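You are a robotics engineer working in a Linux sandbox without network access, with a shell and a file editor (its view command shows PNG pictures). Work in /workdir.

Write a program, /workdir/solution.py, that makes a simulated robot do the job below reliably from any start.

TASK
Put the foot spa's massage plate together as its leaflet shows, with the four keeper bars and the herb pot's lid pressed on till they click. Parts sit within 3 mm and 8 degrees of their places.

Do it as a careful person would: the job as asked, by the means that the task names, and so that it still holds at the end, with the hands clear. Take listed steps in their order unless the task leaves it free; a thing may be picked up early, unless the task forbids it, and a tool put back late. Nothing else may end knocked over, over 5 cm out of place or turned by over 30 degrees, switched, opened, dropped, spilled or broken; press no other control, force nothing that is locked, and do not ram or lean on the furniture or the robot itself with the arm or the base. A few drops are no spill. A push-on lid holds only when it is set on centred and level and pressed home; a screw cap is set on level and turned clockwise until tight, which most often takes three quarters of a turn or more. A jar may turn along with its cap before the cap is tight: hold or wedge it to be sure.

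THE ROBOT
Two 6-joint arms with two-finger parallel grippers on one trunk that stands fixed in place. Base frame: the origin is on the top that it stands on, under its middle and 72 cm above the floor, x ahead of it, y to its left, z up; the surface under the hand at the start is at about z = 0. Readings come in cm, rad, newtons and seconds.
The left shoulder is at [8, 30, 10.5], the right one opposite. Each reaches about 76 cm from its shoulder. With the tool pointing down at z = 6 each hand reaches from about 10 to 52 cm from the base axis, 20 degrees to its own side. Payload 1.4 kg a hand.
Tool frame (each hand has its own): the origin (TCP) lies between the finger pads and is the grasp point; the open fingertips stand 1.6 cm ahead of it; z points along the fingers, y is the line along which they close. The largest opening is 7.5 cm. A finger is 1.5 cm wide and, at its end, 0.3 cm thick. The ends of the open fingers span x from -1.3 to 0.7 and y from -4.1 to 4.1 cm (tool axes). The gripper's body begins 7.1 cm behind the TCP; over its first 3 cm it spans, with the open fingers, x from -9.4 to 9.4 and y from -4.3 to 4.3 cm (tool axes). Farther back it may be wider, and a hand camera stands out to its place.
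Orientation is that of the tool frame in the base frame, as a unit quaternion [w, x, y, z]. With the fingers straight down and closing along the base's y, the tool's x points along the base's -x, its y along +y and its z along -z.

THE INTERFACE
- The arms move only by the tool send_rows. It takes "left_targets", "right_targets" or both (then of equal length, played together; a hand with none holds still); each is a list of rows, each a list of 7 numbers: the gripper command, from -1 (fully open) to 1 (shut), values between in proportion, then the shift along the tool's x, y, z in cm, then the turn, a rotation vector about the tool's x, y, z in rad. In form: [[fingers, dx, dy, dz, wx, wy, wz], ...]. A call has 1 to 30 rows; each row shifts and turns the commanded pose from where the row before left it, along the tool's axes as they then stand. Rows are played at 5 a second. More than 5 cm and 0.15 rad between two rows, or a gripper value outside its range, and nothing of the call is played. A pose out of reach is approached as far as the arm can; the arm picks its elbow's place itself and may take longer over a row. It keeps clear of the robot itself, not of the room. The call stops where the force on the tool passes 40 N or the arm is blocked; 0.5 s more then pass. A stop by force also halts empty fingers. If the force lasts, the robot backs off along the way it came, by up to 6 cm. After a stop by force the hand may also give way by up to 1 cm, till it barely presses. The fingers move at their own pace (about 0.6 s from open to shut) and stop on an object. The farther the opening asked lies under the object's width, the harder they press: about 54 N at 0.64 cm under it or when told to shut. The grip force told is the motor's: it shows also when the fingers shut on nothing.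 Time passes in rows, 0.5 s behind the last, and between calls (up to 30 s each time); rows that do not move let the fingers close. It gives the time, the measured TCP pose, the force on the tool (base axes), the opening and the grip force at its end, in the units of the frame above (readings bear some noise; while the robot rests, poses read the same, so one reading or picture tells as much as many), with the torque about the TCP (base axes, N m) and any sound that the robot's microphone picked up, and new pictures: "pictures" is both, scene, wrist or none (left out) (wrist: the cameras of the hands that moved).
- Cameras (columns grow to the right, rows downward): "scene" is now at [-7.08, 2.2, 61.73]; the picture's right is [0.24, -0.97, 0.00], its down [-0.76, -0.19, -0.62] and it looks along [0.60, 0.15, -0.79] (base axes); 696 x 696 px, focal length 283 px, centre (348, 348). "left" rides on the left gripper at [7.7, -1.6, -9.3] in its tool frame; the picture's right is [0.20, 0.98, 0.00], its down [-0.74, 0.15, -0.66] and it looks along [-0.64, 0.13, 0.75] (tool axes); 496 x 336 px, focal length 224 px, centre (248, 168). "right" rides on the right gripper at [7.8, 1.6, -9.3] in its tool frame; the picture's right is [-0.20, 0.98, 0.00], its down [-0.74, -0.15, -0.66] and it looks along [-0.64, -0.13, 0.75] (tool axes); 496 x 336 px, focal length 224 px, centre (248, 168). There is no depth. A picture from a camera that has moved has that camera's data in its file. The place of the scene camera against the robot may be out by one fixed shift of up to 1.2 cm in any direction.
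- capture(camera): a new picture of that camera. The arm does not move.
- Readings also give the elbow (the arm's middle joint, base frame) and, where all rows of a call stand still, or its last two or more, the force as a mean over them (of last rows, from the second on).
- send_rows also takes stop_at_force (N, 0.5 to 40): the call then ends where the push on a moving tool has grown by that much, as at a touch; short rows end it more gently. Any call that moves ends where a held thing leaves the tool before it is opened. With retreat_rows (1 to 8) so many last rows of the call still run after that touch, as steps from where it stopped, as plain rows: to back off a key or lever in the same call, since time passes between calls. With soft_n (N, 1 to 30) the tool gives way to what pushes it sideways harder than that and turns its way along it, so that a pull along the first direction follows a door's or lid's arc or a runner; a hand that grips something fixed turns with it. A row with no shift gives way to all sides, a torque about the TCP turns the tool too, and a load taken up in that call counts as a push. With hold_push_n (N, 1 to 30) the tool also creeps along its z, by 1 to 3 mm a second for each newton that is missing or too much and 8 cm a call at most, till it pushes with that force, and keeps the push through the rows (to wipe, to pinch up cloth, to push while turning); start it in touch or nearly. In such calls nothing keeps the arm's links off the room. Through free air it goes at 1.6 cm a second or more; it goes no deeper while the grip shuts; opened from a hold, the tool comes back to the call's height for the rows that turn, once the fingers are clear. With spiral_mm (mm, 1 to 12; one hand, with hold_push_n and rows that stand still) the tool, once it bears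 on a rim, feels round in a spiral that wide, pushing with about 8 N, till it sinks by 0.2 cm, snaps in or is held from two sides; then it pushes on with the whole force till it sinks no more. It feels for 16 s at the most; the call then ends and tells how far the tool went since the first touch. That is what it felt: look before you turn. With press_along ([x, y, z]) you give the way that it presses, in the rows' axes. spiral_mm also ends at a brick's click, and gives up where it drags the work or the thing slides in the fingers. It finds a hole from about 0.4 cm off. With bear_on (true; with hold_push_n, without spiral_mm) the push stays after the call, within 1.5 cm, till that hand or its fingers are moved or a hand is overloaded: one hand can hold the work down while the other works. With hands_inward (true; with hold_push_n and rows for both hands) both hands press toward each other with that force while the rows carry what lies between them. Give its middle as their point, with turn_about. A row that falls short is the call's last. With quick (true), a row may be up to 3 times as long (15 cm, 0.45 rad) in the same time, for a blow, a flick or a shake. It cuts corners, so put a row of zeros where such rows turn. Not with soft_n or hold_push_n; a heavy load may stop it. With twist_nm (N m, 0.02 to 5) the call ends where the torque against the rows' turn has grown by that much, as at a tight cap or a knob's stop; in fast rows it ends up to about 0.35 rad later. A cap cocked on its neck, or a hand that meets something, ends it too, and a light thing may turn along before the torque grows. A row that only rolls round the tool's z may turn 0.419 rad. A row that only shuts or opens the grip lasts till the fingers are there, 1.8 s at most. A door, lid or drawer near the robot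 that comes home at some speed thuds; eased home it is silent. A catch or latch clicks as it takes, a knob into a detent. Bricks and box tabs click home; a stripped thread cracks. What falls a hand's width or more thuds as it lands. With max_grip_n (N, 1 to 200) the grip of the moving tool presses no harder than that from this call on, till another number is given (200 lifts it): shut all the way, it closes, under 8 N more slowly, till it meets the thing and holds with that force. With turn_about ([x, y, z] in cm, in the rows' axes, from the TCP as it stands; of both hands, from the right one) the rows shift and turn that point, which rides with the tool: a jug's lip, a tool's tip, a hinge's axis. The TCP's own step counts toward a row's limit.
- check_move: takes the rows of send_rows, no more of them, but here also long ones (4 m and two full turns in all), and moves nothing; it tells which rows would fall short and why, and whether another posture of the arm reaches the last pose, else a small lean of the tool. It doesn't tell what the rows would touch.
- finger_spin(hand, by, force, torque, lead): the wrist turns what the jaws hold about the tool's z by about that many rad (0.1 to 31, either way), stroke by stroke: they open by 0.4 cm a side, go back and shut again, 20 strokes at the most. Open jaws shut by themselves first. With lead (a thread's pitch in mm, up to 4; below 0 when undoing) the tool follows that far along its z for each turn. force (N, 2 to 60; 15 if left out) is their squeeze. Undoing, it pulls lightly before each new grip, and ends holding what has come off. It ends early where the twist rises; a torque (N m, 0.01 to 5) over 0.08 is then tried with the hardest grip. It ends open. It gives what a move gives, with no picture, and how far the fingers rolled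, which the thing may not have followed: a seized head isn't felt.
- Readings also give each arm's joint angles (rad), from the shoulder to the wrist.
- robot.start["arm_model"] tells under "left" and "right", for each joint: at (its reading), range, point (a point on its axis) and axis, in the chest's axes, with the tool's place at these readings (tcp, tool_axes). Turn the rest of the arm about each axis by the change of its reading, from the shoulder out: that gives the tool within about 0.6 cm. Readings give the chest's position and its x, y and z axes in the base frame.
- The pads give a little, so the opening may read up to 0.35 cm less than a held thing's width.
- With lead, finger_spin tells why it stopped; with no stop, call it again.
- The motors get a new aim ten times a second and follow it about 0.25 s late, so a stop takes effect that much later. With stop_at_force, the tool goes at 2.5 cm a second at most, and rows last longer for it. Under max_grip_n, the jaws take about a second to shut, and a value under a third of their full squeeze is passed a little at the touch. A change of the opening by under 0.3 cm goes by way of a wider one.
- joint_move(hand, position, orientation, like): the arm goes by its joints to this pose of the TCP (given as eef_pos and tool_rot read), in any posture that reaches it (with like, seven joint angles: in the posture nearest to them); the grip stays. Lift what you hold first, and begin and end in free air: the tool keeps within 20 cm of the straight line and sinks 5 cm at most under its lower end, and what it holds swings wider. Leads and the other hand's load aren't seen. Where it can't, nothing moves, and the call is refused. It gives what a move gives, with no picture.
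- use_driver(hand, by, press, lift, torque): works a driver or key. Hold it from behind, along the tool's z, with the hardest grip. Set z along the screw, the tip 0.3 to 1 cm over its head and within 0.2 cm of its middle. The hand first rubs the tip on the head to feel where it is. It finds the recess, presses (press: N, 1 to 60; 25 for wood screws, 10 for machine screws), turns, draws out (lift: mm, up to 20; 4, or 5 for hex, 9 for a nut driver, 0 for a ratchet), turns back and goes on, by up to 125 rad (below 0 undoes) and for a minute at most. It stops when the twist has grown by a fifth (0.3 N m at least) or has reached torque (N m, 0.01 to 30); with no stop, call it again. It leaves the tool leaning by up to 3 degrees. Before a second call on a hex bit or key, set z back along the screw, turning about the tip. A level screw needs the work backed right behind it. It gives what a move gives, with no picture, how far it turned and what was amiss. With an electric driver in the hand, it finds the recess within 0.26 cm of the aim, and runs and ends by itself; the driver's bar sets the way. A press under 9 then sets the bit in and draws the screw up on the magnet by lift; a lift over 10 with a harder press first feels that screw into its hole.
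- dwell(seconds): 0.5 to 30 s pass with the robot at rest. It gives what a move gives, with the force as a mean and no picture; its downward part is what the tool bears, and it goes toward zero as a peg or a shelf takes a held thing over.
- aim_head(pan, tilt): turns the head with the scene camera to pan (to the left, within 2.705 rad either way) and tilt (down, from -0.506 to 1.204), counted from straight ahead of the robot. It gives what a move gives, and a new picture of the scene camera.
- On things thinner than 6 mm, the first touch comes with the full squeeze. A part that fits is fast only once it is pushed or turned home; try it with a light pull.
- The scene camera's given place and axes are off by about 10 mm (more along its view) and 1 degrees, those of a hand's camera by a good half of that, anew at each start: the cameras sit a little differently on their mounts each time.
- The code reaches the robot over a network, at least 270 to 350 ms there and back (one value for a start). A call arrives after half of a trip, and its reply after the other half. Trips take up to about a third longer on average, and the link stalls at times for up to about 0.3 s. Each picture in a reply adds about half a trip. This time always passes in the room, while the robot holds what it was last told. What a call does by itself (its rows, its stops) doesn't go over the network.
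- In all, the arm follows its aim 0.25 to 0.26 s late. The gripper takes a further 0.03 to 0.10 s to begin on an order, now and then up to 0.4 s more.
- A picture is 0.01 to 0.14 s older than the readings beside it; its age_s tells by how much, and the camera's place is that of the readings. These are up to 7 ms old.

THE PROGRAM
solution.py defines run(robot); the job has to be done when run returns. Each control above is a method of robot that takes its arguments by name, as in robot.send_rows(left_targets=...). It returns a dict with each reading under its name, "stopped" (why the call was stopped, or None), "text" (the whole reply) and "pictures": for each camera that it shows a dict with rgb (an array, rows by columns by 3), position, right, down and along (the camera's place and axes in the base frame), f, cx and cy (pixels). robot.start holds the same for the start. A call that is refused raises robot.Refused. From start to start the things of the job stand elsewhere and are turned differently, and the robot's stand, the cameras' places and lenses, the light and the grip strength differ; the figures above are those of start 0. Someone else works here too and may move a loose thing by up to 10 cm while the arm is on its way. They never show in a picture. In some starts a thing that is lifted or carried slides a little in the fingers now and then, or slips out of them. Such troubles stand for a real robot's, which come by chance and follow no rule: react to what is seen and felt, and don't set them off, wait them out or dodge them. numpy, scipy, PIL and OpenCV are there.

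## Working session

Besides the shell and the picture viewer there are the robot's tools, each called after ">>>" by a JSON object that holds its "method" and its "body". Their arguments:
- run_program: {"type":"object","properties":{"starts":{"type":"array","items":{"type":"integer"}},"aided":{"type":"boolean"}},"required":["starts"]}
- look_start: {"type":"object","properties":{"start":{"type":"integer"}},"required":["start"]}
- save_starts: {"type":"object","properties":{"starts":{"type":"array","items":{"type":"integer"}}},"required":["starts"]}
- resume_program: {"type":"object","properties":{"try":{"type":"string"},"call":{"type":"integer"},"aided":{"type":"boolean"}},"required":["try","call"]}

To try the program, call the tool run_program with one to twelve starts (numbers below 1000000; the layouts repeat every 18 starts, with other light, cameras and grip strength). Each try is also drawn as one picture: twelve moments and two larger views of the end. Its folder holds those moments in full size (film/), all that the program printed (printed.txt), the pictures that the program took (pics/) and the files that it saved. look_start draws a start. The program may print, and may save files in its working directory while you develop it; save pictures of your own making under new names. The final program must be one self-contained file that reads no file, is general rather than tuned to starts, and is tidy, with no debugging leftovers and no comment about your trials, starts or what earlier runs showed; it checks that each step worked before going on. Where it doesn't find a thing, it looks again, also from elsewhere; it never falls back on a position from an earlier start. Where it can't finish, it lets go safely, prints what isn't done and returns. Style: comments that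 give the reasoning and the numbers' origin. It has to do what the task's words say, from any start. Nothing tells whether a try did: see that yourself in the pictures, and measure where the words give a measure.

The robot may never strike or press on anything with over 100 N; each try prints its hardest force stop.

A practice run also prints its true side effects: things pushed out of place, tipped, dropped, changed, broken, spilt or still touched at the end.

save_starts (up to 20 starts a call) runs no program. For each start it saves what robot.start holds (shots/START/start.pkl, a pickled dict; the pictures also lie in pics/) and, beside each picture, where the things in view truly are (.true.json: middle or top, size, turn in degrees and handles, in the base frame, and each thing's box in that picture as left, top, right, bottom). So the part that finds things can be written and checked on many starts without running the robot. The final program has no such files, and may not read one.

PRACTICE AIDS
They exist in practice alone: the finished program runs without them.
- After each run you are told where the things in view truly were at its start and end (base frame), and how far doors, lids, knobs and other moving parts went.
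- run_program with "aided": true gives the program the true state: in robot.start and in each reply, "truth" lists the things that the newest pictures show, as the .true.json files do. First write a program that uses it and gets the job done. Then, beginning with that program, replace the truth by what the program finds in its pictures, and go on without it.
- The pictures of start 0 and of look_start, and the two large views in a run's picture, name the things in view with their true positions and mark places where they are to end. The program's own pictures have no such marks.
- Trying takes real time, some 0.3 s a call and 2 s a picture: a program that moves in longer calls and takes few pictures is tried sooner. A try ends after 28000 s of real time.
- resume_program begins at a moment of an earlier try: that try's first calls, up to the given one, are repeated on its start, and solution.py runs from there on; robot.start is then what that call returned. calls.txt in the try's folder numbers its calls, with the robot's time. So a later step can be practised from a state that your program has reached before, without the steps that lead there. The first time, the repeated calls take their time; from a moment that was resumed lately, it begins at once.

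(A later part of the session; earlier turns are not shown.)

```bash
cd /workdir; for s in 1 12 9; do echo "#### $s"; grep -v "settled\| fix \|miss" runs/010_start$s/notes.txt | cut -c1-200 | tail -n +3 | tr '\n' ' ' | sed 's/==/\n==/g; s/  */ /g'; done
```

```text
#### 1
{'stopped': None, 'text': 'every row is in reach', 'every row is in reach': '', 'truth': [{'name': 'ribbed brown roller', 'centre': [51.4, 13.5, 2.6], 'size': [7.8, 3.0, 3.0], 'yaw': -90.0, 'tilt': 11 
== brown roller (-5, -8, 2.2199999999999998) from [ 39.6 -31.7 2.6] t=9.7 cpu=2 12 sight r 0.87/53 (-1.0 1.6 -0.4 | 0.2 0.0 1.0) at grip (-0.1 0.6 0.1 | 0.1 -0.1 0.1) [-0.3 0.3 1.7] 19 hand r 0.76/62 (0.1 0.1 -1.0 | -0.0 2.0 0.0) width 2.89 23 hand r 0.89/62 (-0.4 0.0 0.3 | 0.0 -0.2 0.9) 30 hand r 0.92/64 (-0.2 -0.0 0.4 | -0.0 0.1 -0.1) down: 0.3:0.51/0N 0.1:0.32/0N -0.1:0.07/1N -0.3:0.01/4N (0.2 -0.5 0.1 | -0.3 -0.0 -0.1) 41 check r 0.95/42 (-0.1 -0.3 -0.6 | 0.5 -0.0 -0.0) TRUTH [ 0. -0.1 0.18] -90.0 11 
== brown roller (-5, 8, 2.2199999999999998) from [51.6 13.3 2.6] t=98.4 cpu=5 51 sight l 0.85/52 (-1.8 2.6 -0.6 | -0.1 -0.0 0.2) at grip (0.2 0.0 1.3 | -0.2 -0.1 -0.0) [-0.5 -0.8 1.9] 59 hand l 0.74/65 (2.8 -0.1 0.3 | -0.0 0.7 -0.1) width 2.88 63 hand l 0.94/66 (0.0 -0.0 -0.5 | -0.0 0.9 -0.3) 70 hand l 0.89/66 (0.1 -0.0 0.0 | -0.0 0.1 -0.0) down: 0.3:0.27/-0N 0.1:0.18/0N -0.1:0.06/0N -0.3:-0.02/5N (0.1 0.4 -0.2 | 0.0 -0.3 0.1) 83 check l 0.84/49 (-0.2 -1.0 0.0 | 0.4 0.0 0.2) TRUTH [0. 0. 0.18] -90.0 11 
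== orange roller (0, 8, 2.2199999999999998) from [39.6 13.3 2.6] t=198.3 cpu=9 85 sight l 0.95/82 (-1.9 1.8 -1.1 | -0.4 0.0 -0.3) at grip (0.5 -1.0 1.7 | -0.2 -0.1 -0.2) [-0.5 0.7 0.1] 91 hand l 0.72/81 (0.4 0.1 0.4 | -0.1 1.1 -0.4) width 2.85 95 hand l 0.85/82 (-1.1 0.0 1.1 | 0.0 -0.2 0.3) 102 hand l 0.88/82 (-0.3 0.1 0.6 | -0.0 -0.4 0.0) down: 0.3:0.93/10N 0.1:0.79/11N -0.1:0.73/12N -0.3:0.70/16N (0.6 1.1 7.0 | 0.4 -1.0 -0.8) 115 check l 0.71/90 (1.5 -1.0 4.9 | 6.4 -0.0 -0.8) TRUTH [0.1 0.2 1.28] -90.0 25 
== orange roller (0, -8, 2.2199999999999998) from [ 51.6 -31.7 2.6] t=263.6 cpu=11 119 sight r 0.86/84 (-1.8 1.0 1.2 | 0.3 0.0 0.7) at grip (0.4 0.7 2.6 | -0.0 -0.1 0.2) [0. 0.4 1. ] 125 hand r 0.73/77 (-1.1 -0.3 1.2 | -0.0 2.2 -0.3) width 2.85 129 hand r 0.87/78 (-1.3 -0.0 1.8 | 0.0 -0.4 0.4) 136 hand r 0.88/79 (-0.4 -0.0 1.1 | 0.0 -0.0 0.3) down: 0.3:0.56/0N 0.1:0.33/-0N -0.1:0.16/-0N -0.3:-0.04/0N (0.3 1.2 -0.4 | 0.3 -0.0 0.1) 149 check r 0.85/81 (0.1 -0.2 -0.2 | 1.5 0.0 -0.2) TRUTH [ 0. -0.1 0.18] -89.0 11 
== teal roller (5, -8, 2.2199999999999998) from [ 45.6 -31.7 2.6] t=342.1 cpu=14 151 sight r 0.90/90 (-1.6 -0.9 -2.2 | 0.1 -0.0 -0.2) 153 sight r 1.00/78 (0.9 4.1 -0.7 | -0.6 -0.0 1.2) 155 sight r 1.00/76 (-1.0 -2.5 -0.3 | 0.8 0.0 -1.1) at grip (0.7 0.8 0.1 | 0.1 0.2 -0.1) [-0.4 -0.7 0.8] 161 hand r 0.77/73 (-0.7 -0.9 0.5 | -0.1 -1.5 -1.1) width 2.87 165 hand r 0.86/75 (1.6 0.3 2.2 | 0.0 -0.8 0.2) 172 hand r 0.86/75 (-0.2 -0.1 0.4 | 0.0 -0.0 0.1) down: 0.3:0.43/0N 0.1:0.22/1N -0.1:-0.02/0N -0.3:-0.12/2N (-0.4 0.0 -1.2 | -0.0 0.2 -0.1) 182 check r 0.99/81 (0.6 -0.1 -1.5 | 0.6 -0.0 -0.0) TRUTH [0.1 0.1 0.18] -90.0 11 
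== teal roller (5, 8, 2.2199999999999998) from [45.6 13.3 2.6] t=420.9 cpu=17 185 sight l 0.99/83 (-1.6 2.4 -1.4 | 0.2 -0.0 -0.5) at grip (0.9 0.1 1.3 | -0.1 -0.5 0.0) [0. 0.5 1.2] 194 hand l 0.86/78 (-3.0 -0.0 0.5 | -0.0 -1.0 -0.9) width 2.89 [197 t462.3] stopped: stopped in row 12 (left hand): the force on the tool passed its limit at 44 N (the readings are from after the stop); the commanded pose is now the measured one TROUBLE the arm was stopped on its way 
== keeper bar (0, 11.5, 3.45) from [27.7 8. 1.5] t=466.5 cpu=17 201 sight l 0.98/103 (-2.1 1.3 -1.3 | -0.5 0.7 0.3) at grip (0.3 -0.7 -1.2 | -0.1 -0.0 -0.3) [-1.3 2.3 -0.6] 209 hand l 0.92/49 (0.5 0.1 -1.2 | -0.8 0.2 -0.6) width 1.14 213 hand l 0.95/50 (-0.3 -0.1 -0.2 | -1.7 -1.1 0.7) 220 hand l 0.84/50 (-1.2 0.4 -0.1 | -0.6 -1.0 -0.7) down: 0.3:0.81/9N 0.1:0.73/11N -0.1:0.68/11N -0.3:0.66/12N -0.6:0.58/14N -0.9:0.50/20N -1.2:0.37/23N -1.6:0.20/26N -2:-0.07/27N -2.5:-0.39/32N (-3.4 -0.4 -3.9 | -1.3 0.1 -0.2) 238 check l 0.97/98 (1.5 -1.5 10.1 | -1.3 -8.2 -0.1) TRUTH [ 0.2 -0.3 1.15] -90.0 8 
== keeper bar (0, 4.5, 3.45) from [23.7 -8.9 1.5] t=546.1 cpu=20 242 sight r 0.88/103 (-3.4 -1.4 1.5 | -2.4 -9.2 0.6) at grip (-0.3 -0.5 -0.6 | 0.1 -0.4 -0.2) [ 0. -0.1 0.8] 248 hand r 0.81/38 (-3.9 0.2 4.2 | -1.4 0.8 0.2) width 1.1 [251 t581.8] stopped: stopped in row 10 (right hand): the held thing left the tool; the commanded pose is now the measured one TROUBLE the arm was stopped on its way 
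== keeper bar (0, -4.5, 3.45) from [ 32.8 -19.9 1.5] t=585.9 cpu=22 255 sight r 0.93/103 (-2.7 2.4 -0.6 | -0.1 -0.2 0.4) at grip (-0.9 0.0 -0.0 | 0.1 -0.1 -0.1) [-0.8 0. 2.2] 262 hand r 0.92/39 (-0.6 0.2 0.1 | -0.2 0.2 0.2) width 1.13 266 hand r 0.77/38 (0.3 0.0 4.0 | 0.0 3.8 -0.7) 270 hand r 0.96/40 (0.0 -0.1 0.1 | 0.2 0.2 0.1) [279 t641.7] heard: snap down: 0.3:0.42/-0N 0.1:0.26/0N -0.1:-0.03/2N -0.3:-0.12/3N -0.6:-0.21/10N -0.9:-0.27/16N -1.2:-0.32/20N -1.6:-0.44/25N -2:-0.71/26N -2.5:-1.12/29N (-2.8 0.3 -11.3 | 0.0 -0.1 0.3) 290 check r 0.98/99 (0.1 -0.5 1.0 | -6.1 0.1 -0.2) TRUTH [ 0.2 -0.2 0.15] -90.0 0 
== keeper bar (0, -11.5, 3.45) from [ 15.1 -25.7 0.6] t=661.5 cpu=25 [291 t665.9] right hand out of reach, approached as far as the arm can: row 15 (row 15: the arm would meet the robot's body; short by 1.0 cm and 0.07 rad) TROUBLE the arm was stopped on its way 
== herb pot (4, 0, 1.9) from [ 16.2 -13.6 1.4] t=669.7 cpu=25 295 sight r 0.92/135 (-2.5 1.3 0.0 | 0.0 0.1 -1.0) at grip (-0.0 -0.2 -0.0 | -0.1 0.2 -0.3) [-0.6 -1.2 1.6] 301 hand r 0.94/111 (-0.6 0.0 0.1 | -0.3 -0.4 -0.0) width 3.61 306 hand r 0.85/110 (0.4 0.3 3.6 | -1.0 -0.0 -0.1) 311 hand r 0.78/110 (-0.4 -0.1 0.6 | 0.0 -0.2 0.0) 313 hand r 0.80/112 (-0.6 -0.0 0.5 | -0.4 -1.1 -0.1) down: 0.3:0.39/0N 0.1:0.16/0N -0.1:0.06/2N -0.3:0.05/7N (-1.0 1.9 0.5 | 0.6 0.3 0.0) 326 check r 0.79/120 (0.2 1.0 1.6 | 1.7 -0.5 -0.0) TRUTH [ 0.2 -0.2 0.1] -133.0 0 
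== pumice disc (-4, 0, 2.2) from [12.2 15.9 1.7] t=739.3 cpu=27 328 sight r 0.85/96 (-4.3 2.4 -0.4 | 0.0 -0.2 -2.1) at grip (-0.3 0.5 2.2 | 0.5 -0.1 -0.2) [-0.8 0.3 1.1] 334 hand r 0.84/74 (-0.2 -0.1 -0.6 | -0.1 -0.0 -0.0) width 3.98 338 hand r 0.80/74 (-0.1 0.0 0.4 | -0.1 -0.4 -0.0) 345 hand r 0.81/74 (0.0 -0.0 0.1 | 0.0 0.2 0.0) down: 0.3:0.32/-1N 0.1:0.02/1N -0.1:-0.00/5N -0.3:-0.05/9N (-0.1 -0.7 -0.5 | -0.3 -0.0 -0.2) 355 check r 0.85/96 (0.3 -0.0 0.4 | 0.0 0.3 -0.0) TRUTH [ 0.3 -0.1 0.1] -14.0 0 
== herb pot lid (4, 0, 3.5999999999999996) from [10.6 -0.9 0.8] t=803.0 cpu=29 357 sight r 0.70/140 (-6.2 -0.3 0.8 | -0.1 -0.0 30.1) at grip (-0.3 0.1 -0.5 | 0.0 0.0 -0.0) [ 0.4 -1.6 0.9] 363 hand r 0.84/119 (-0.4 0.0 -0.6 | -0.5 0.2 0.2) width 3.82 367 hand r 0.76/119 (0.1 0.0 -0.1 | -0.1 0.2 0.0) 373 hand r 0.72/119 (0.2 0.0 -0.2 | 0.1 0.6 0.2) 376 hand r 0.82/119 (-0.1 0.0 0.1 | -0.2 -0.4 -0.1) [383 t861.0] heard: snap down: 0.3:0.29/2N 0.1:0.24/3N -0.1:0.23/3N -0.3:0.15/6N -0.6:0.09/8N -0.9:-0.03/11N -1.2:-0.07/14N -1.6:-0.19/17N -2:-0.26/19N -2.5:-0.41/25N (-2.1 3.1 -4.3 | 3.2 0.0 0.0) 392 check r 0.85/140 (1.0 -0.0 1.3 | 0.8 -0.8 -0.8) TRUTH [ 0.3 -0.1 0.1] 61.0 0 end 883.8 31.718084606 #### 12
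{'stopped': None, 'text': 'every row is in reach', 'every row is in reach': '', 'truth': [{'name': 'ribbed brown roller', 'centre': [46.4, 18.5, 2.6], 'size': [7.8, 3.0, 3.0], 'yaw': -90.0, 'tilt': 11 
== brown roller (-5, -8, 2.2199999999999998) from [ 34.6 -26.7 2.6] t=9.6 cpu=1 12 sight r 0.90/52 (-1.5 1.4 -0.2 | -0.0 0.0 -0.0) at grip (0.7 -0.2 0.9 | 0.1 0.1 0.0) [-0.4 -0.1 1.5] 18 hand r 0.83/64 (0.5 0.3 -1.1 | 0.0 1.8 0.2) width 2.89 22 hand r 0.92/64 (-0.6 -0.1 0.5 | -0.0 -0.4 -0.2) 29 hand r 0.95/64 (-0.1 -0.0 0.2 | 0.0 -0.1 0.0) down: 0.3:0.26/-1N 0.1:0.14/4N -0.1:0.06/6N -0.3:-0.00/12N (0.7 -1.9 0.1 | -0.8 -0.8 -0.1) 38 check r 0.98/41 (1.4 -0.4 -0.3 | 0.4 -0.0 1.9) TRUTH [ 0.1 -0.1 0.18] -90.0 11 
== brown roller (-5, 8, 2.2199999999999998) from [46.6 18.3 2.6] t=88.9 cpu=5 49 sight l 0.75/52 (-4.7 2.3 -1.5 | 0.1 -0.0 -0.5) 51 sight l 0.98/52 (3.1 -0.3 0.1 | -0.1 0.0 -0.2) at grip (0.3 0.1 0.0 | -0.1 -0.0 -0.2) [-0.6 0.1 1.8] 57 hand l 0.77/66 (1.1 0.2 0.0 | 0.0 0.4 0.3) width 2.9 61 hand l 0.91/66 (0.5 -0.2 -0.7 | -0.0 0.8 -0.4) 66 hand l 0.86/66 (0.2 -0.0 -0.2 | 0.0 0.5 0.0) down: 0.3:0.56/0N 0.1:0.32/0N -0.1:0.13/0N -0.3:-0.00/5N (0.1 0.5 -0.1 | -0.5 -0.2 -0.0) 77 check l 0.96/49 (0.4 -1.1 -1.6 | -0.7 -0.0 -0.9) TRUTH [0. 0.1 0.18] -90.0 11 
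== orange roller (0, 8, 2.2199999999999998) from [34.6 18.3 2.6] t=187.6 cpu=10 79 sight l 0.96/80 (-1.8 1.7 -1.5 | -0.5 0.0 -1.2) at grip (1.0 -0.1 0.3 | 0.1 0.1 0.1) [-0.8 -0.7 1.3] 85 hand l 0.67/79 (-0.2 0.2 0.0 | -0.0 1.5 -0.8) width 2.9 89 hand l 0.92/79 (-1.1 0.2 1.1 | 0.0 -0.7 0.4) 93 hand l 0.87/79 (-0.4 0.1 0.7 | -0.0 -0.5 0.2) down: 0.3:0.36/-1N 0.1:0.23/1N -0.1:-0.01/1N -0.3:-0.15/5N (0.0 -0.5 -1.5 | -0.1 -0.3 0.0) 104 check l 0.93/76 (0.4 -0.6 -2.1 | -1.4 -0.0 -0.5) TRUTH [0. 0.1 0.18] -89.0 11 
== orange roller (0, -8, 2.2199999999999998) from [ 46.6 -26.7 2.6] t=241.1 cpu=12 107 sight r 0.88/83 (-2.0 1.1 0.7 | 0.3 -0.0 -0.0) 109 sight r 0.89/96 (-0.1 -1.2 -1.5 | -0.5 0.0 -0.5) 111 sight r 0.88/85 (0.2 1.8 0.9 | 0.6 0.0 0.9) at grip (0.2 0.1 3.4 | -0.1 -0.4 0.0) [ 0.9 -0.4 1.7] 118 hand r 0.80/84 (-1.4 0.4 0.3 | -0.0 -1.0 -0.3) width 2.87 122 hand r 0.88/82 (-0.5 -0.5 1.4 | 0.0 0.4 0.4) 126 hand r 0.85/82 (-0.4 -0.1 0.7 | -0.0 -0.4 -0.1) down: 0.3:0.40/-0N 0.1:0.20/-1N -0.1:0.05/0N -0.3:-0.11/2N (-0.3 0.9 -1.1 | -0.1 -0.4 0.3) 138 check r 0.84/80 (-0.1 0.7 -0.3 | 0.5 0.0 0.6) TRUTH [0. 0. 0.18] 90.0 11 
== teal roller (5, -8, 2.2199999999999998) from [ 40.6 -26.7 2.6] t=334.2 cpu=15 140 sight r 0.93/82 (-2.3 1.5 -1.3 | -0.4 0.0 -0.1) at grip (0.5 -0.1 1.4 | -0.3 -0.1 0.0) [ 0.1 -0.7 1.1] 146 hand r 0.77/78 (-1.4 -0.2 0.1 | 0.0 0.3 0.2) width 2.86 150 hand r 0.92/77 (-0.1 -0.0 0.2 | -0.1 0.0 -0.4) 157 hand r 0.87/77 (0.1 -0.1 0.0 | 0.1 0.1 0.5) down: 0.3:0.26/-1N 0.1:0.06/-0N -0.1:0.02/2N -0.3:-0.05/7N (-0.5 0.7 -0.6 | 0.2 -0.3 0.2) 169 check r 0.90/81 (0.0 -0.7 -0.1 | -0.9 -0.0 0.6) TRUTH [ 0. -0.1 0.18] -89.0 11 
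== teal roller (5, 8, 2.2199999999999998) from [40.6 18.3 2.6] t=394.8 cpu=17 172 sight l 0.98/82 (-2.8 2.2 -2.5 | -0.7 -0.0 0.1) 174 sight l 1.00/82 (0.9 -0.2 0.0 | 1.0 -0.0 -0.8) 176 sight l 0.98/86 (0.2 1.2 1.4 | -1.1 -0.0 1.1) at grip (0.4 0.2 1.6 | -0.2 -0.3 -0.1) [-0.5 0.3 0.5] 184 hand l 0.83/78 (-2.2 0.2 0.8 | 0.0 1.3 0.6) width 2.84 188 hand l 0.88/77 (0.0 0.1 0.1 | -0.0 0.1 -0.1) 195 hand l 0.94/77 (-0.1 -0.0 0.1 | -0.0 0.2 0.0) 200 hand l 0.91/77 (-0.0 0.0 0.1 | -0.0 0.2 -0.0) down: 0.3:0.46/0N 0.1:0.27/1N -0.1:0.18/0N -0.3:0.01/0N (0.0 -0.1 0.1 | -0.4 -0.3 -0.0) 210 check l 0.96/81 (0.3 -0.0 -1.1 | 0.6 -0.0 -0.8) TRUTH [-0.1 0.1 0.18] -90.0 29 
== keeper bar (0, 11.5, 3.45) from [10.8 15.4 0.6] t=497.3 cpu=20 212 sight l 0.96/73 (-2.4 3.2 -0.8 | 0.1 -0.2 0.1) [214 t507.1] left hand out of reach, approached as far as the arm can: row 1 (row 1: the arm would meet the robot's body; short by 0.3 cm and 0.0 rad) at grip (-0.2 -1.8 15.5 | -0.2 -0.1 -0.2) [ 0.2 -1.2 -0.5] 
== keeper bar (0, 4.5, 3.45) from [26.7 15.3 1.5] t=524.4 cpu=21 224 sight l 0.97/103 (-1.7 2.7 -0.4 | -0.2 -0.7 -0.5) at grip (-0.8 0.1 -0.2 | -0.1 0.1 -0.0) [-1.1 0.6 1.2] 230 hand l 0.81/50 (0.6 -0.0 -1.0 | -0.2 0.3 -0.0) width 1.12 234 hand l 0.91/50 (-0.3 -0.1 0.1 | -1.1 -0.6 0.5) 239 hand l 0.90/50 (-0.1 0.2 0.3 | -1.4 -0.2 0.4) [247 t576.2] heard: snap down: 0.3:0.14/2N 0.1:0.04/3N -0.1:-0.05/6N -0.3:-0.10/8N -0.6:-0.15/13N -0.9:-0.20/16N -1.2:-0.29/19N -1.6:-0.44/24N -2:-0.61/26N -2.5:-1.01/29N (-3.2 0.9 -10.1 | -0.3 -0.0 0.0) 259 check l 0.96/98 (0.6 0.3 -0.1 | 0.6 -0.5 0.7) TRUTH [0. 0. 0.15] 91.0 0 
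== keeper bar (0, -4.5, 3.45) from [11.6 -8.5 0.6] t=595.6 cpu=23 263 sight r 0.88/103 (-1.3 2.1 -0.5 | -0.2 -0.2 0.3) at grip (-0.2 0.3 -0.2 | 0.1 0.0 0.1) [0.7 0. 1.9] 270 hand r 0.97/44 (-0.7 0.1 -0.3 | -0.1 0.3 0.1) width 1.11 274 hand r 0.96/43 (-0.4 0.0 0.3 | -0.3 -1.1 -0.4) 278 hand r 0.95/45 (2.4 0.0 -0.1 | -0.2 -1.5 -0.3) 283 hand r 0.96/43 (-2.4 0.0 0.1 | 0.2 1.5 0.1) 288 hand r 0.96/43 (0.0 0.1 0.1 | -1.1 0.1 0.1) [294 t675.7] heard: snap down: 0.3:0.28/-0N 0.1:0.10/2N -0.1:-0.02/3N -0.3:-0.09/9N -0.6:-0.12/12N -0.9:-0.21/20N -1.2:-0.30/21N -1.6:-0.55/26N -2:-0.81/26N -2.5:-1.05/32N (-2.8 -1.3 -10.5 | -0.0 0.1 -0.3) 306 check r 0.99/103 (-0.2 -0.4 1.2 | -6.0 -0.1 -0.2) TRUTH [0. 0. 0.15] 90.0 0 
== keeper bar (0, -11.5, 3.45) from [ 40.2 -34.2 1.1] t=694.7 cpu=26 308 sight r 0.93/103 (-2.6 0.4 1.4 | -2.1 0.5 -1.3) at grip (0.0 -0.9 0.9 | -0.1 -0.1 0.0) [-1. 0.7 1.5] 314 hand r 0.68/43 (0.1 0.2 0.2 | -0.1 -0.2 0.2) width 1.11 318 hand r 1.00/42 (-0.1 0.1 0.2 | -1.0 -0.6 -0.4) 322 hand r 0.92/42 (-0.0 -0.0 0.1 | -0.2 -0.1 -0.1) [326 t736.3] heard: snap down: 0.3:0.26/0N 0.1:0.10/0N -0.1:0.05/8N -0.3:0.02/13N -0.6:-0.06/14N -0.9:-0.12/21N -1.2:-0.33/22N -1.6:-0.46/26N -2:-0.79/29N -2.5:-0.96/38N (-3.4 -1.1 -9.4 | -0.0 0.3 -0.1) [335 t751.3] heard: pop 339 check r 0.90/103 (-0.4 0.6 3.5 | 5.3 0.5 -0.4) TRUTH [0. 0. 0.25] -90.0 0 
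== herb pot (4, 0, 1.9) from [19.4 4. 2.3] t=757.8 cpu=29 341 sight r 0.92/130 (-2.3 2.8 0.2 | 0.2 0.0 3.3) 343 sight r 0.95/131 (0.5 -0.1 0.0 | -0.1 -0.0 3.6) at grip (-0.0 0.0 -0.3 | -0.3 0.0 0.2) [-0.7 0.1 1.3] 349 hand r 0.98/112 (2.1 0.1 0.0 | 0.1 -0.3 0.0) width 3.67 353 hand r 0.94/112 (-0.3 -0.0 0.0 | 0.1 -1.0 -0.0) 360 hand r 0.90/112 (0.5 0.1 -0.3 | -0.1 1.2 -0.0) down: 0.3:0.19/0N 0.1:0.15/3N -0.1:0.12/6N -0.3:0.10/8N (-0.1 -0.2 1.0 | 0.2 -0.0 -0.1) 373 check r 0.92/118 (0.7 1.0 2.8 | 1.5 -1.1 0.0) TRUTH [ 0. -0.1 0.1] -125.0 0 
== pumice disc (-4, 0, 2.2) from [45.6 26.5 2.2] t=834.1 cpu=32 376 sight l 0.87/100 (-1.7 3.7 0.2 | 1.0 -0.2 -2.0) at grip (0.9 -0.4 -0.4 | 0.2 -0.2 -0.3) [ 0.5 -0.5 1.5] 382 hand l 0.78/77 (1.6 -0.0 -0.0 | 1.3 -0.0 -0.2) width 3.97 [385 t868.6] left hand out of reach, approached as far as the arm can: row 16 (row 16: joint 4 at its end (1 is at the shoulder); short by 1.4 cm and 0.14 rad) TROUBLE the arm was stopped on its way [387 t871.9] left hand out of reach, approached as far as the arm can: row 1 (row 1: joint 4 at its end (1 is at the shoulder); short by 0.5 cm and 0.0 rad) 
== herb pot lid (4, 0, 3.5999999999999996) from [ 29. -24.2 1.7] t=871.9 cpu=34 390 sight r 0.87/141 (-2.3 2.2 0.6 | -0.1 0.1 30.0) at grip (0.0 0.3 0.6 | -0.2 0.1 -0.0) [ 0.1 -0.3 1. ] 396 hand r 0.97/118 (0.3 0.1 0.0 | -0.4 0.4 0.2) width 3.83 400 hand r 0.95/118 (-0.0 -0.0 -0.0 | 0.0 0.0 0.1) 404 hand r 0.92/118 (0.3 0.1 -0.3 | -0.2 0.3 0.0) [415 t932.0] heard: snap down: 0.3:0.36/-0N 0.1:0.31/4N -0.1:0.27/2N -0.3:0.22/7N -0.6:0.16/9N -0.9:0.01/12N -1.2:-0.06/13N -1.6:-0.14/20N -2:-0.23/23N -2.5:-0.49/26N (-2.3 0.5 -4.9 | 1.8 0.2 -0.5) 424 check r 0.87/141 (0.8 0.4 1.2 | 0.5 -0.0 -0.7) TRUTH [0. 0. 0.1] 120.0 0 end 954.7 36.123288288 #### 9
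{'stopped': None, 'text': 'every row is in reach', 'every row is in reach': '', 'truth': [{'name': 'ribbed brown roller', 'centre': [51.4, 13.5, 2.6], 'size': [7.8, 3.0, 3.0], 'yaw': -90.0, 'tilt': 11 
== brown roller (-5, -8, 2.2199999999999998) from [ 39.6 -31.7 2.6] t=9.8 cpu=2 12 sight r 1.00/53 (-1.1 2.3 -1.2 | 0.3 0.0 1.1) 14 sight r 0.84/51 (-0.6 -0.4 -0.3 | -0.3 -0.0 -0.7) 16 sight r 0.92/51 (0.9 0.7 -0.2 | 0.2 0.0 0.9) at grip (-0.2 -1.0 -0.8 | 0.0 0.2 -0.4) [-1.5 0.6 1.4] 23 hand r 0.76/67 (-1.8 -0.2 -1.0 | 0.0 0.5 0.8) width 2.91 27 hand r 0.85/66 (0.1 -0.0 0.0 | -0.0 0.1 -0.2) 31 hand r 0.88/67 (-0.1 0.1 0.1 | 0.0 0.2 0.2) down: 0.3:0.24/1N 0.1:0.15/6N -0.1:0.10/11N -0.3:0.03/15N (-0.4 -1.2 0.3 | -0.4 -0.6 0.1) 44 check r 0.90/49 (-0.3 0.4 -1.2 | 1.9 0.0 0.4) TRUTH [ 0. -0.1 0.18] 91.0 1 
== brown roller (-5, 8, 2.2199999999999998) from [51.6 13.3 2.6] t=122.2 cpu=7 55 sight l 0.92/52 (-4.6 3.1 -2.5 | -0.0 0.0 0.2) at grip (-0.7 -0.4 1.9 | 0.0 -0.1 -0.0) [-0.3 0.6 1.1] 62 hand l 0.58/65 (1.0 -0.3 0.5 | 0.0 0.1 -0.4) width 2.89 66 hand l 0.98/65 (-0.2 0.2 0.1 | 0.0 0.5 0.4) 73 hand l 0.97/65 (0.0 -0.0 -0.0 | -0.0 0.1 -0.1) down: 0.3:0.33/-2N 0.1:0.26/-3N -0.1:0.12/3N -0.3:0.01/4N (0.2 1.3 0.1 | 0.3 -0.3 -0.2) 86 check l 0.90/49 (-0.2 0.0 -0.1 | 0.1 -0.0 -0.3) TRUTH [0. 0.1 0.18] 89.0 11 
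== orange roller (0, 8, 2.2199999999999998) from [39.6 13.3 2.6] t=227.8 cpu=11 88 sight l 0.94/83 (-1.7 1.8 -1.4 | -0.4 0.0 -1.2) at grip (0.8 -0.9 -0.4 | 0.1 0.0 0.1) [ 0.8 -0.1 0.5] 94 hand l 0.81/81 (-0.8 0.2 1.4 | 0.0 -0.0 0.2) width 2.93 98 hand l 0.89/81 (0.2 0.1 0.0 | -0.0 0.3 -0.6) 105 hand l 0.93/81 (-0.1 0.0 0.2 | 0.0 0.1 0.0) 109 hand l 0.88/81 (0.0 0.0 -0.1 | 0.0 0.0 0.1) down: 0.3:0.05/1N 0.1:0.01/1N -0.1:-0.05/4N -0.3:-0.09/7N (1.8 0.3 -0.9 | -0.1 -0.6 0.1) 118 check l 0.96/70 (0.2 -1.8 -1.9 | -0.7 -0.1 -1.4) TRUTH [-0.1 0. 0.18] -90.0 34 
== orange roller (0, -8, 2.2199999999999998) from [ 51.6 -31.7 2.6] t=293.5 cpu=13 122 sight r 0.85/82 (-2.0 0.9 0.4 | 0.2 0.0 0.1) at grip (0.7 -1.0 0.9 | -0.0 -0.1 0.2) [-0.1 0.3 1.1] 129 hand r 0.80/81 (-0.7 -0.1 0.5 | -0.0 1.2 -1.1) width 2.89 133 hand r 0.94/81 (-1.1 -0.2 1.2 | -0.0 -0.7 -0.3) 140 hand r 0.91/80 (-0.3 -0.1 0.5 | -0.0 -0.3 0.0) down: 0.3:0.51/-2N 0.1:0.33/0N -0.1:0.13/-0N -0.3:-0.05/-1N (0.6 0.1 -0.5 | 0.3 -0.4 0.4) 150 check r 0.92/74 (-0.2 0.2 -1.3 | 2.5 0.0 -1.4) TRUTH [ 0. -0.1 0.18] -90.0 11 
== teal roller (5, -8, 2.2199999999999998) from [ 45.6 -31.7 2.6] t=366.1 cpu=15 152 sight r 1.00/79 (-1.6 2.2 -2.2 | -0.6 -0.0 0.6) 154 sight r 0.97/87 (-0.3 -1.4 0.4 | 1.1 -0.0 -1.0) 156 sight r 1.00/83 (0.2 1.4 -0.3 | -1.0 -0.0 1.1) at grip (0.4 -0.5 1.1 | -0.0 -0.1 -0.0) [-0.7 -0.1 0.4] 164 hand r 0.77/78 (-2.3 0.3 0.1 | 0.0 1.0 1.3) width 2.89 168 hand r 0.90/78 (-0.5 -0.2 0.8 | 0.0 -0.4 0.3) 175 hand r 0.90/77 (-0.2 -0.1 0.4 | 0.0 -0.4 -0.0) down: 0.3:0.25/-0N 0.1:0.21/1N -0.1:0.05/-0N -0.3:-0.19/0N (0.5 0.7 -2.0 | 0.3 -0.2 -0.1) 187 check r 0.81/81 (0.3 -0.5 -0.5 | -0.6 -0.0 0.1) TRUTH [-0.1 -0.1 0.18] 90.0 11 
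== teal roller (5, 8, 2.2199999999999998) from [45.6 13.3 2.6] t=460.4 cpu=18 190 sight l 0.99/82 (-0.9 1.2 -2.4 | 0.6 -0.0 -0.2) at grip (0.2 0.4 -0.2 | 0.0 0.1 -0.0) [ 0.7 -0.6 -0.5] 195 hand l 0.80/74 (-5.6 1.1 -9.8 | -0.5 -32.2 1.7) width 2.88 [198 t493.4] left hand out of reach, approached as far as the arm can: row 14 (row 14: joint 4 at its end (1 is at the shoulder); short by 0.9 cm and 0.052 rad) TROUBLE the arm was stopped on its way [200 t496.9] left hand out of reach, approached as far as the arm can: row 4 (row 4: joint 4 at its end (1 is at the shoulder); short by 0.8 cm and 0.0 rad) 
== keeper bar (0, 11.5, 3.45) from [26.1 3.4 1.5] t=496.9 cpu=19 202 sight l 0.97/103 (-1.7 1.9 -0.5 | 0.0 0.1 -0.5) at grip (0.2 -0.5 1.3 | -0.1 -0.2 -0.3) [ 0.7 -0.2 1.5] 211 hand l 0.97/52 (0.2 0.1 -0.1 | -1.6 0.2 0.5) width 1.1 215 hand l 0.94/52 (-0.4 0.1 0.6 | -0.7 -0.5 0.4) 222 hand l 1.00/52 (-0.1 -0.0 0.3 | -0.6 0.0 0.3) [231 t561.9] heard: snap down: 0.3:0.57/1N 0.1:0.37/-0N -0.1:0.20/2N -0.3:0.07/4N -0.6:0.01/9N -0.9:-0.04/11N -1.2:-0.11/15N -1.6:-0.20/20N -2:-0.33/25N -2.5:-0.70/26N (-1.5 1.2 -7.3 | -0.7 -0.7 -0.0) [239 t576.4] heard: pop 242 check l 0.91/98 (0.5 0.1 0.3 | -0.1 -0.4 0.3) TRUTH [0. 0. 0.15] -90.0 0 
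== keeper bar (0, 4.5, 3.45) from [15.2 1.9 0.6] t=581.3 cpu=21 246 sight r 0.99/103 (-0.7 2.5 -0.6 | 0.2 0.3 -0.1) at grip (-0.2 -0.8 -1.3 | -0.3 -0.1 -0.1) [-0.7 0.7 1.1] 252 hand r 0.93/52 (-0.1 0.3 0.1 | 0.3 -0.2 -1.0) width 1.11 256 hand r 1.00/52 (0.1 -0.0 -0.1 | 1.3 0.2 -0.3) 261 hand r 0.98/52 (0.2 -0.0 -0.2 | -0.2 0.2 0.3) 264 hand r 0.92/52 (0.2 0.1 -0.3 | -0.2 0.1 0.1) [272 t652.5] heard: snap down: 0.3:0.36/-0N 0.1:0.21/2N -0.1:0.07/5N -0.3:0.04/7N -0.6:-0.01/11N -0.9:-0.05/14N -1.2:-0.12/18N -1.6:-0.19/23N -2:-0.38/26N -2.5:-0.79/27N (-2.6 -1.5 -8.2 | 0.7 -0.6 0.2) 284 check r 0.92/98 (0.8 -0.1 -0.5 | -0.6 -0.9 0.1) TRUTH [0. 0. 0.15] -90.0 0 
== keeper bar (0, -4.5, 3.45) from [ 29.3 -31.8 1.5] t=673.1 cpu=26 286 sight r 0.95/103 (-2.1 2.1 -0.5 | -0.2 0.1 -0.1) 288 sight r 0.96/103 (-0.2 -0.3 -0.2 | 0.2 -0.5 -0.3) 290 sight r 0.95/103 (0.5 0.2 -0.0 | -0.2 0.3 0.3) [291 t699.4] right hand out of reach, approached as far as the arm can: row 8 (row 8: joint 6 at its end (1 is at the shoulder); short by 0.1 cm and 0.07 rad) [295 t720.9] right hand out of reach, approached as far as the arm can: row 1 (row 1: joint 6 at its end (1 is at the shoulder); short by 0.2 cm and 0.052 rad) TROUBLE the arm was stopped while it lined up 
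== keeper bar (0, -11.5, 3.45) from [ 24.5 -32.8 1.5] t=725.0 cpu=29 299 sight r 0.97/103 (-1.6 2.2 -0.9 | -0.3 0.6 0.9) 301 sight r 0.98/103 (-0.4 -0.8 -0.1 | 0.1 -0.7 -0.4) at grip (0.8 1.8 0.2 | 0.2 -0.0 0.4) [ 0.8 -0.5 1.7] 307 hand r 0.96/55 (0.1 -0.1 -0.6 | 0.3 0.3 -0.5) width 1.12 311 hand r 0.91/54 (0.1 -0.0 -0.3 | 0.1 0.1 -0.3) 318 hand r 0.93/54 (-0.1 0.2 0.1 | 0.6 -0.1 -0.2) [327 t794.5] heard: snap down: 0.3:0.50/-0N 0.1:0.37/0N -0.1:0.22/0N -0.3:0.08/5N -0.6:0.02/12N -0.9:-0.03/17N -1.2:-0.08/20N -1.6:-0.25/24N -2:-0.41/27N -2.5:-0.79/32N (-3.7 0.6 -8.0 | 0.4 -0.3 0.2) 338 check r 0.92/98 (0.3 -0.0 0.0 | 0.1 -0.5 0.1) TRUTH [0. 0. 0.15] -90.0 0 
== herb pot (4, 0, 1.9) from [ 20.2 -27. 1.9] t=813.7 cpu=32 340 sight r 0.29/133 (-7.6 -19.2 3.9 | -0.9 -9.6 -6.3) TROUBLE the herb pot is not where it was seen 
== pumice disc (-4, 0, 2.2) from [ 14.9 -19.7 1.7] t=823.7 cpu=33 344 sight r 0.90/96 (-1.7 2.4 -0.3 | -0.2 -0.3 0.1) at grip (-0.3 -0.2 0.3 | 0.1 -0.1 0.1) [-0.6 0.5 1. ] 350 hand r 0.84/76 (-0.0 -0.0 -0.4 | -0.1 -0.1 -0.0) width 3.95 354 hand r 0.83/62 (-2.9 -0.3 -1.1 | -1.0 0.2 -0.0) 358 hand r 0.80/62 (0.2 -0.0 -0.3 | -0.2 0.0 -0.0) 363 hand r 0.71/62 (0.3 -0.1 -0.3 | 0.8 0.2 -0.0) 368 hand r 0.89/67 (6.5 -0.1 2.2 | 0.0 -28.9 -0.4) down: 0.3:1.16/16N 0.1:1.09/19N -0.1:1.05/21N -0.3:1.00/22N (-2.3 0.0 9.9 | 0.5 1.1 -0.8) [379 t903.7] heard: pop 381 check r 0.80/70 (-0.2 1.5 5.4 | -0.3 -0.3 -1.4) TRUTH [0. 0.1 0.1] 105.0 0 
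== herb pot lid (4, 0, 3.5999999999999996) from [ 17. -12.8 0.8] t=906.5 cpu=36 384 sight r 0.72/139 (-2.4 4.0 -0.2 | 0.2 0.0 30.4) at grip (0.1 0.6 0.6 | -0.1 -0.0 -0.1) [ 0.3 -0.3 0.9] 390 hand r 0.86/126 (0.0 -0.1 -0.8 | 0.5 -0.6 0.1) width 3.87 395 hand r 0.84/126 (0.1 0.0 -0.0 | -0.1 0.5 -0.0) 402 hand r 0.84/126 (0.0 0.0 -0.0 | -0.2 -0.0 -0.1) down: 0.3:0.67/-0N 0.1:0.46/-1N -0.1:0.28/1N -0.3:0.22/-0N -0.6:-0.25/0N -0.9:-0.41/0N -1.2:-0.85/1N -1.6:-1.17/1N -2:-1.47/-0N -2.5:-1.70/6N (0.4 1.8 -17.1 | 1.1 -0.1 -0.0) 422 check r 0.91/141 (1.2 4.2 -14.5 | 12.9 -1.6 -0.5) TRUTH [ 0.1 0.3 -2. ] 135.0 9 end 1002.7 38.251928136 
```

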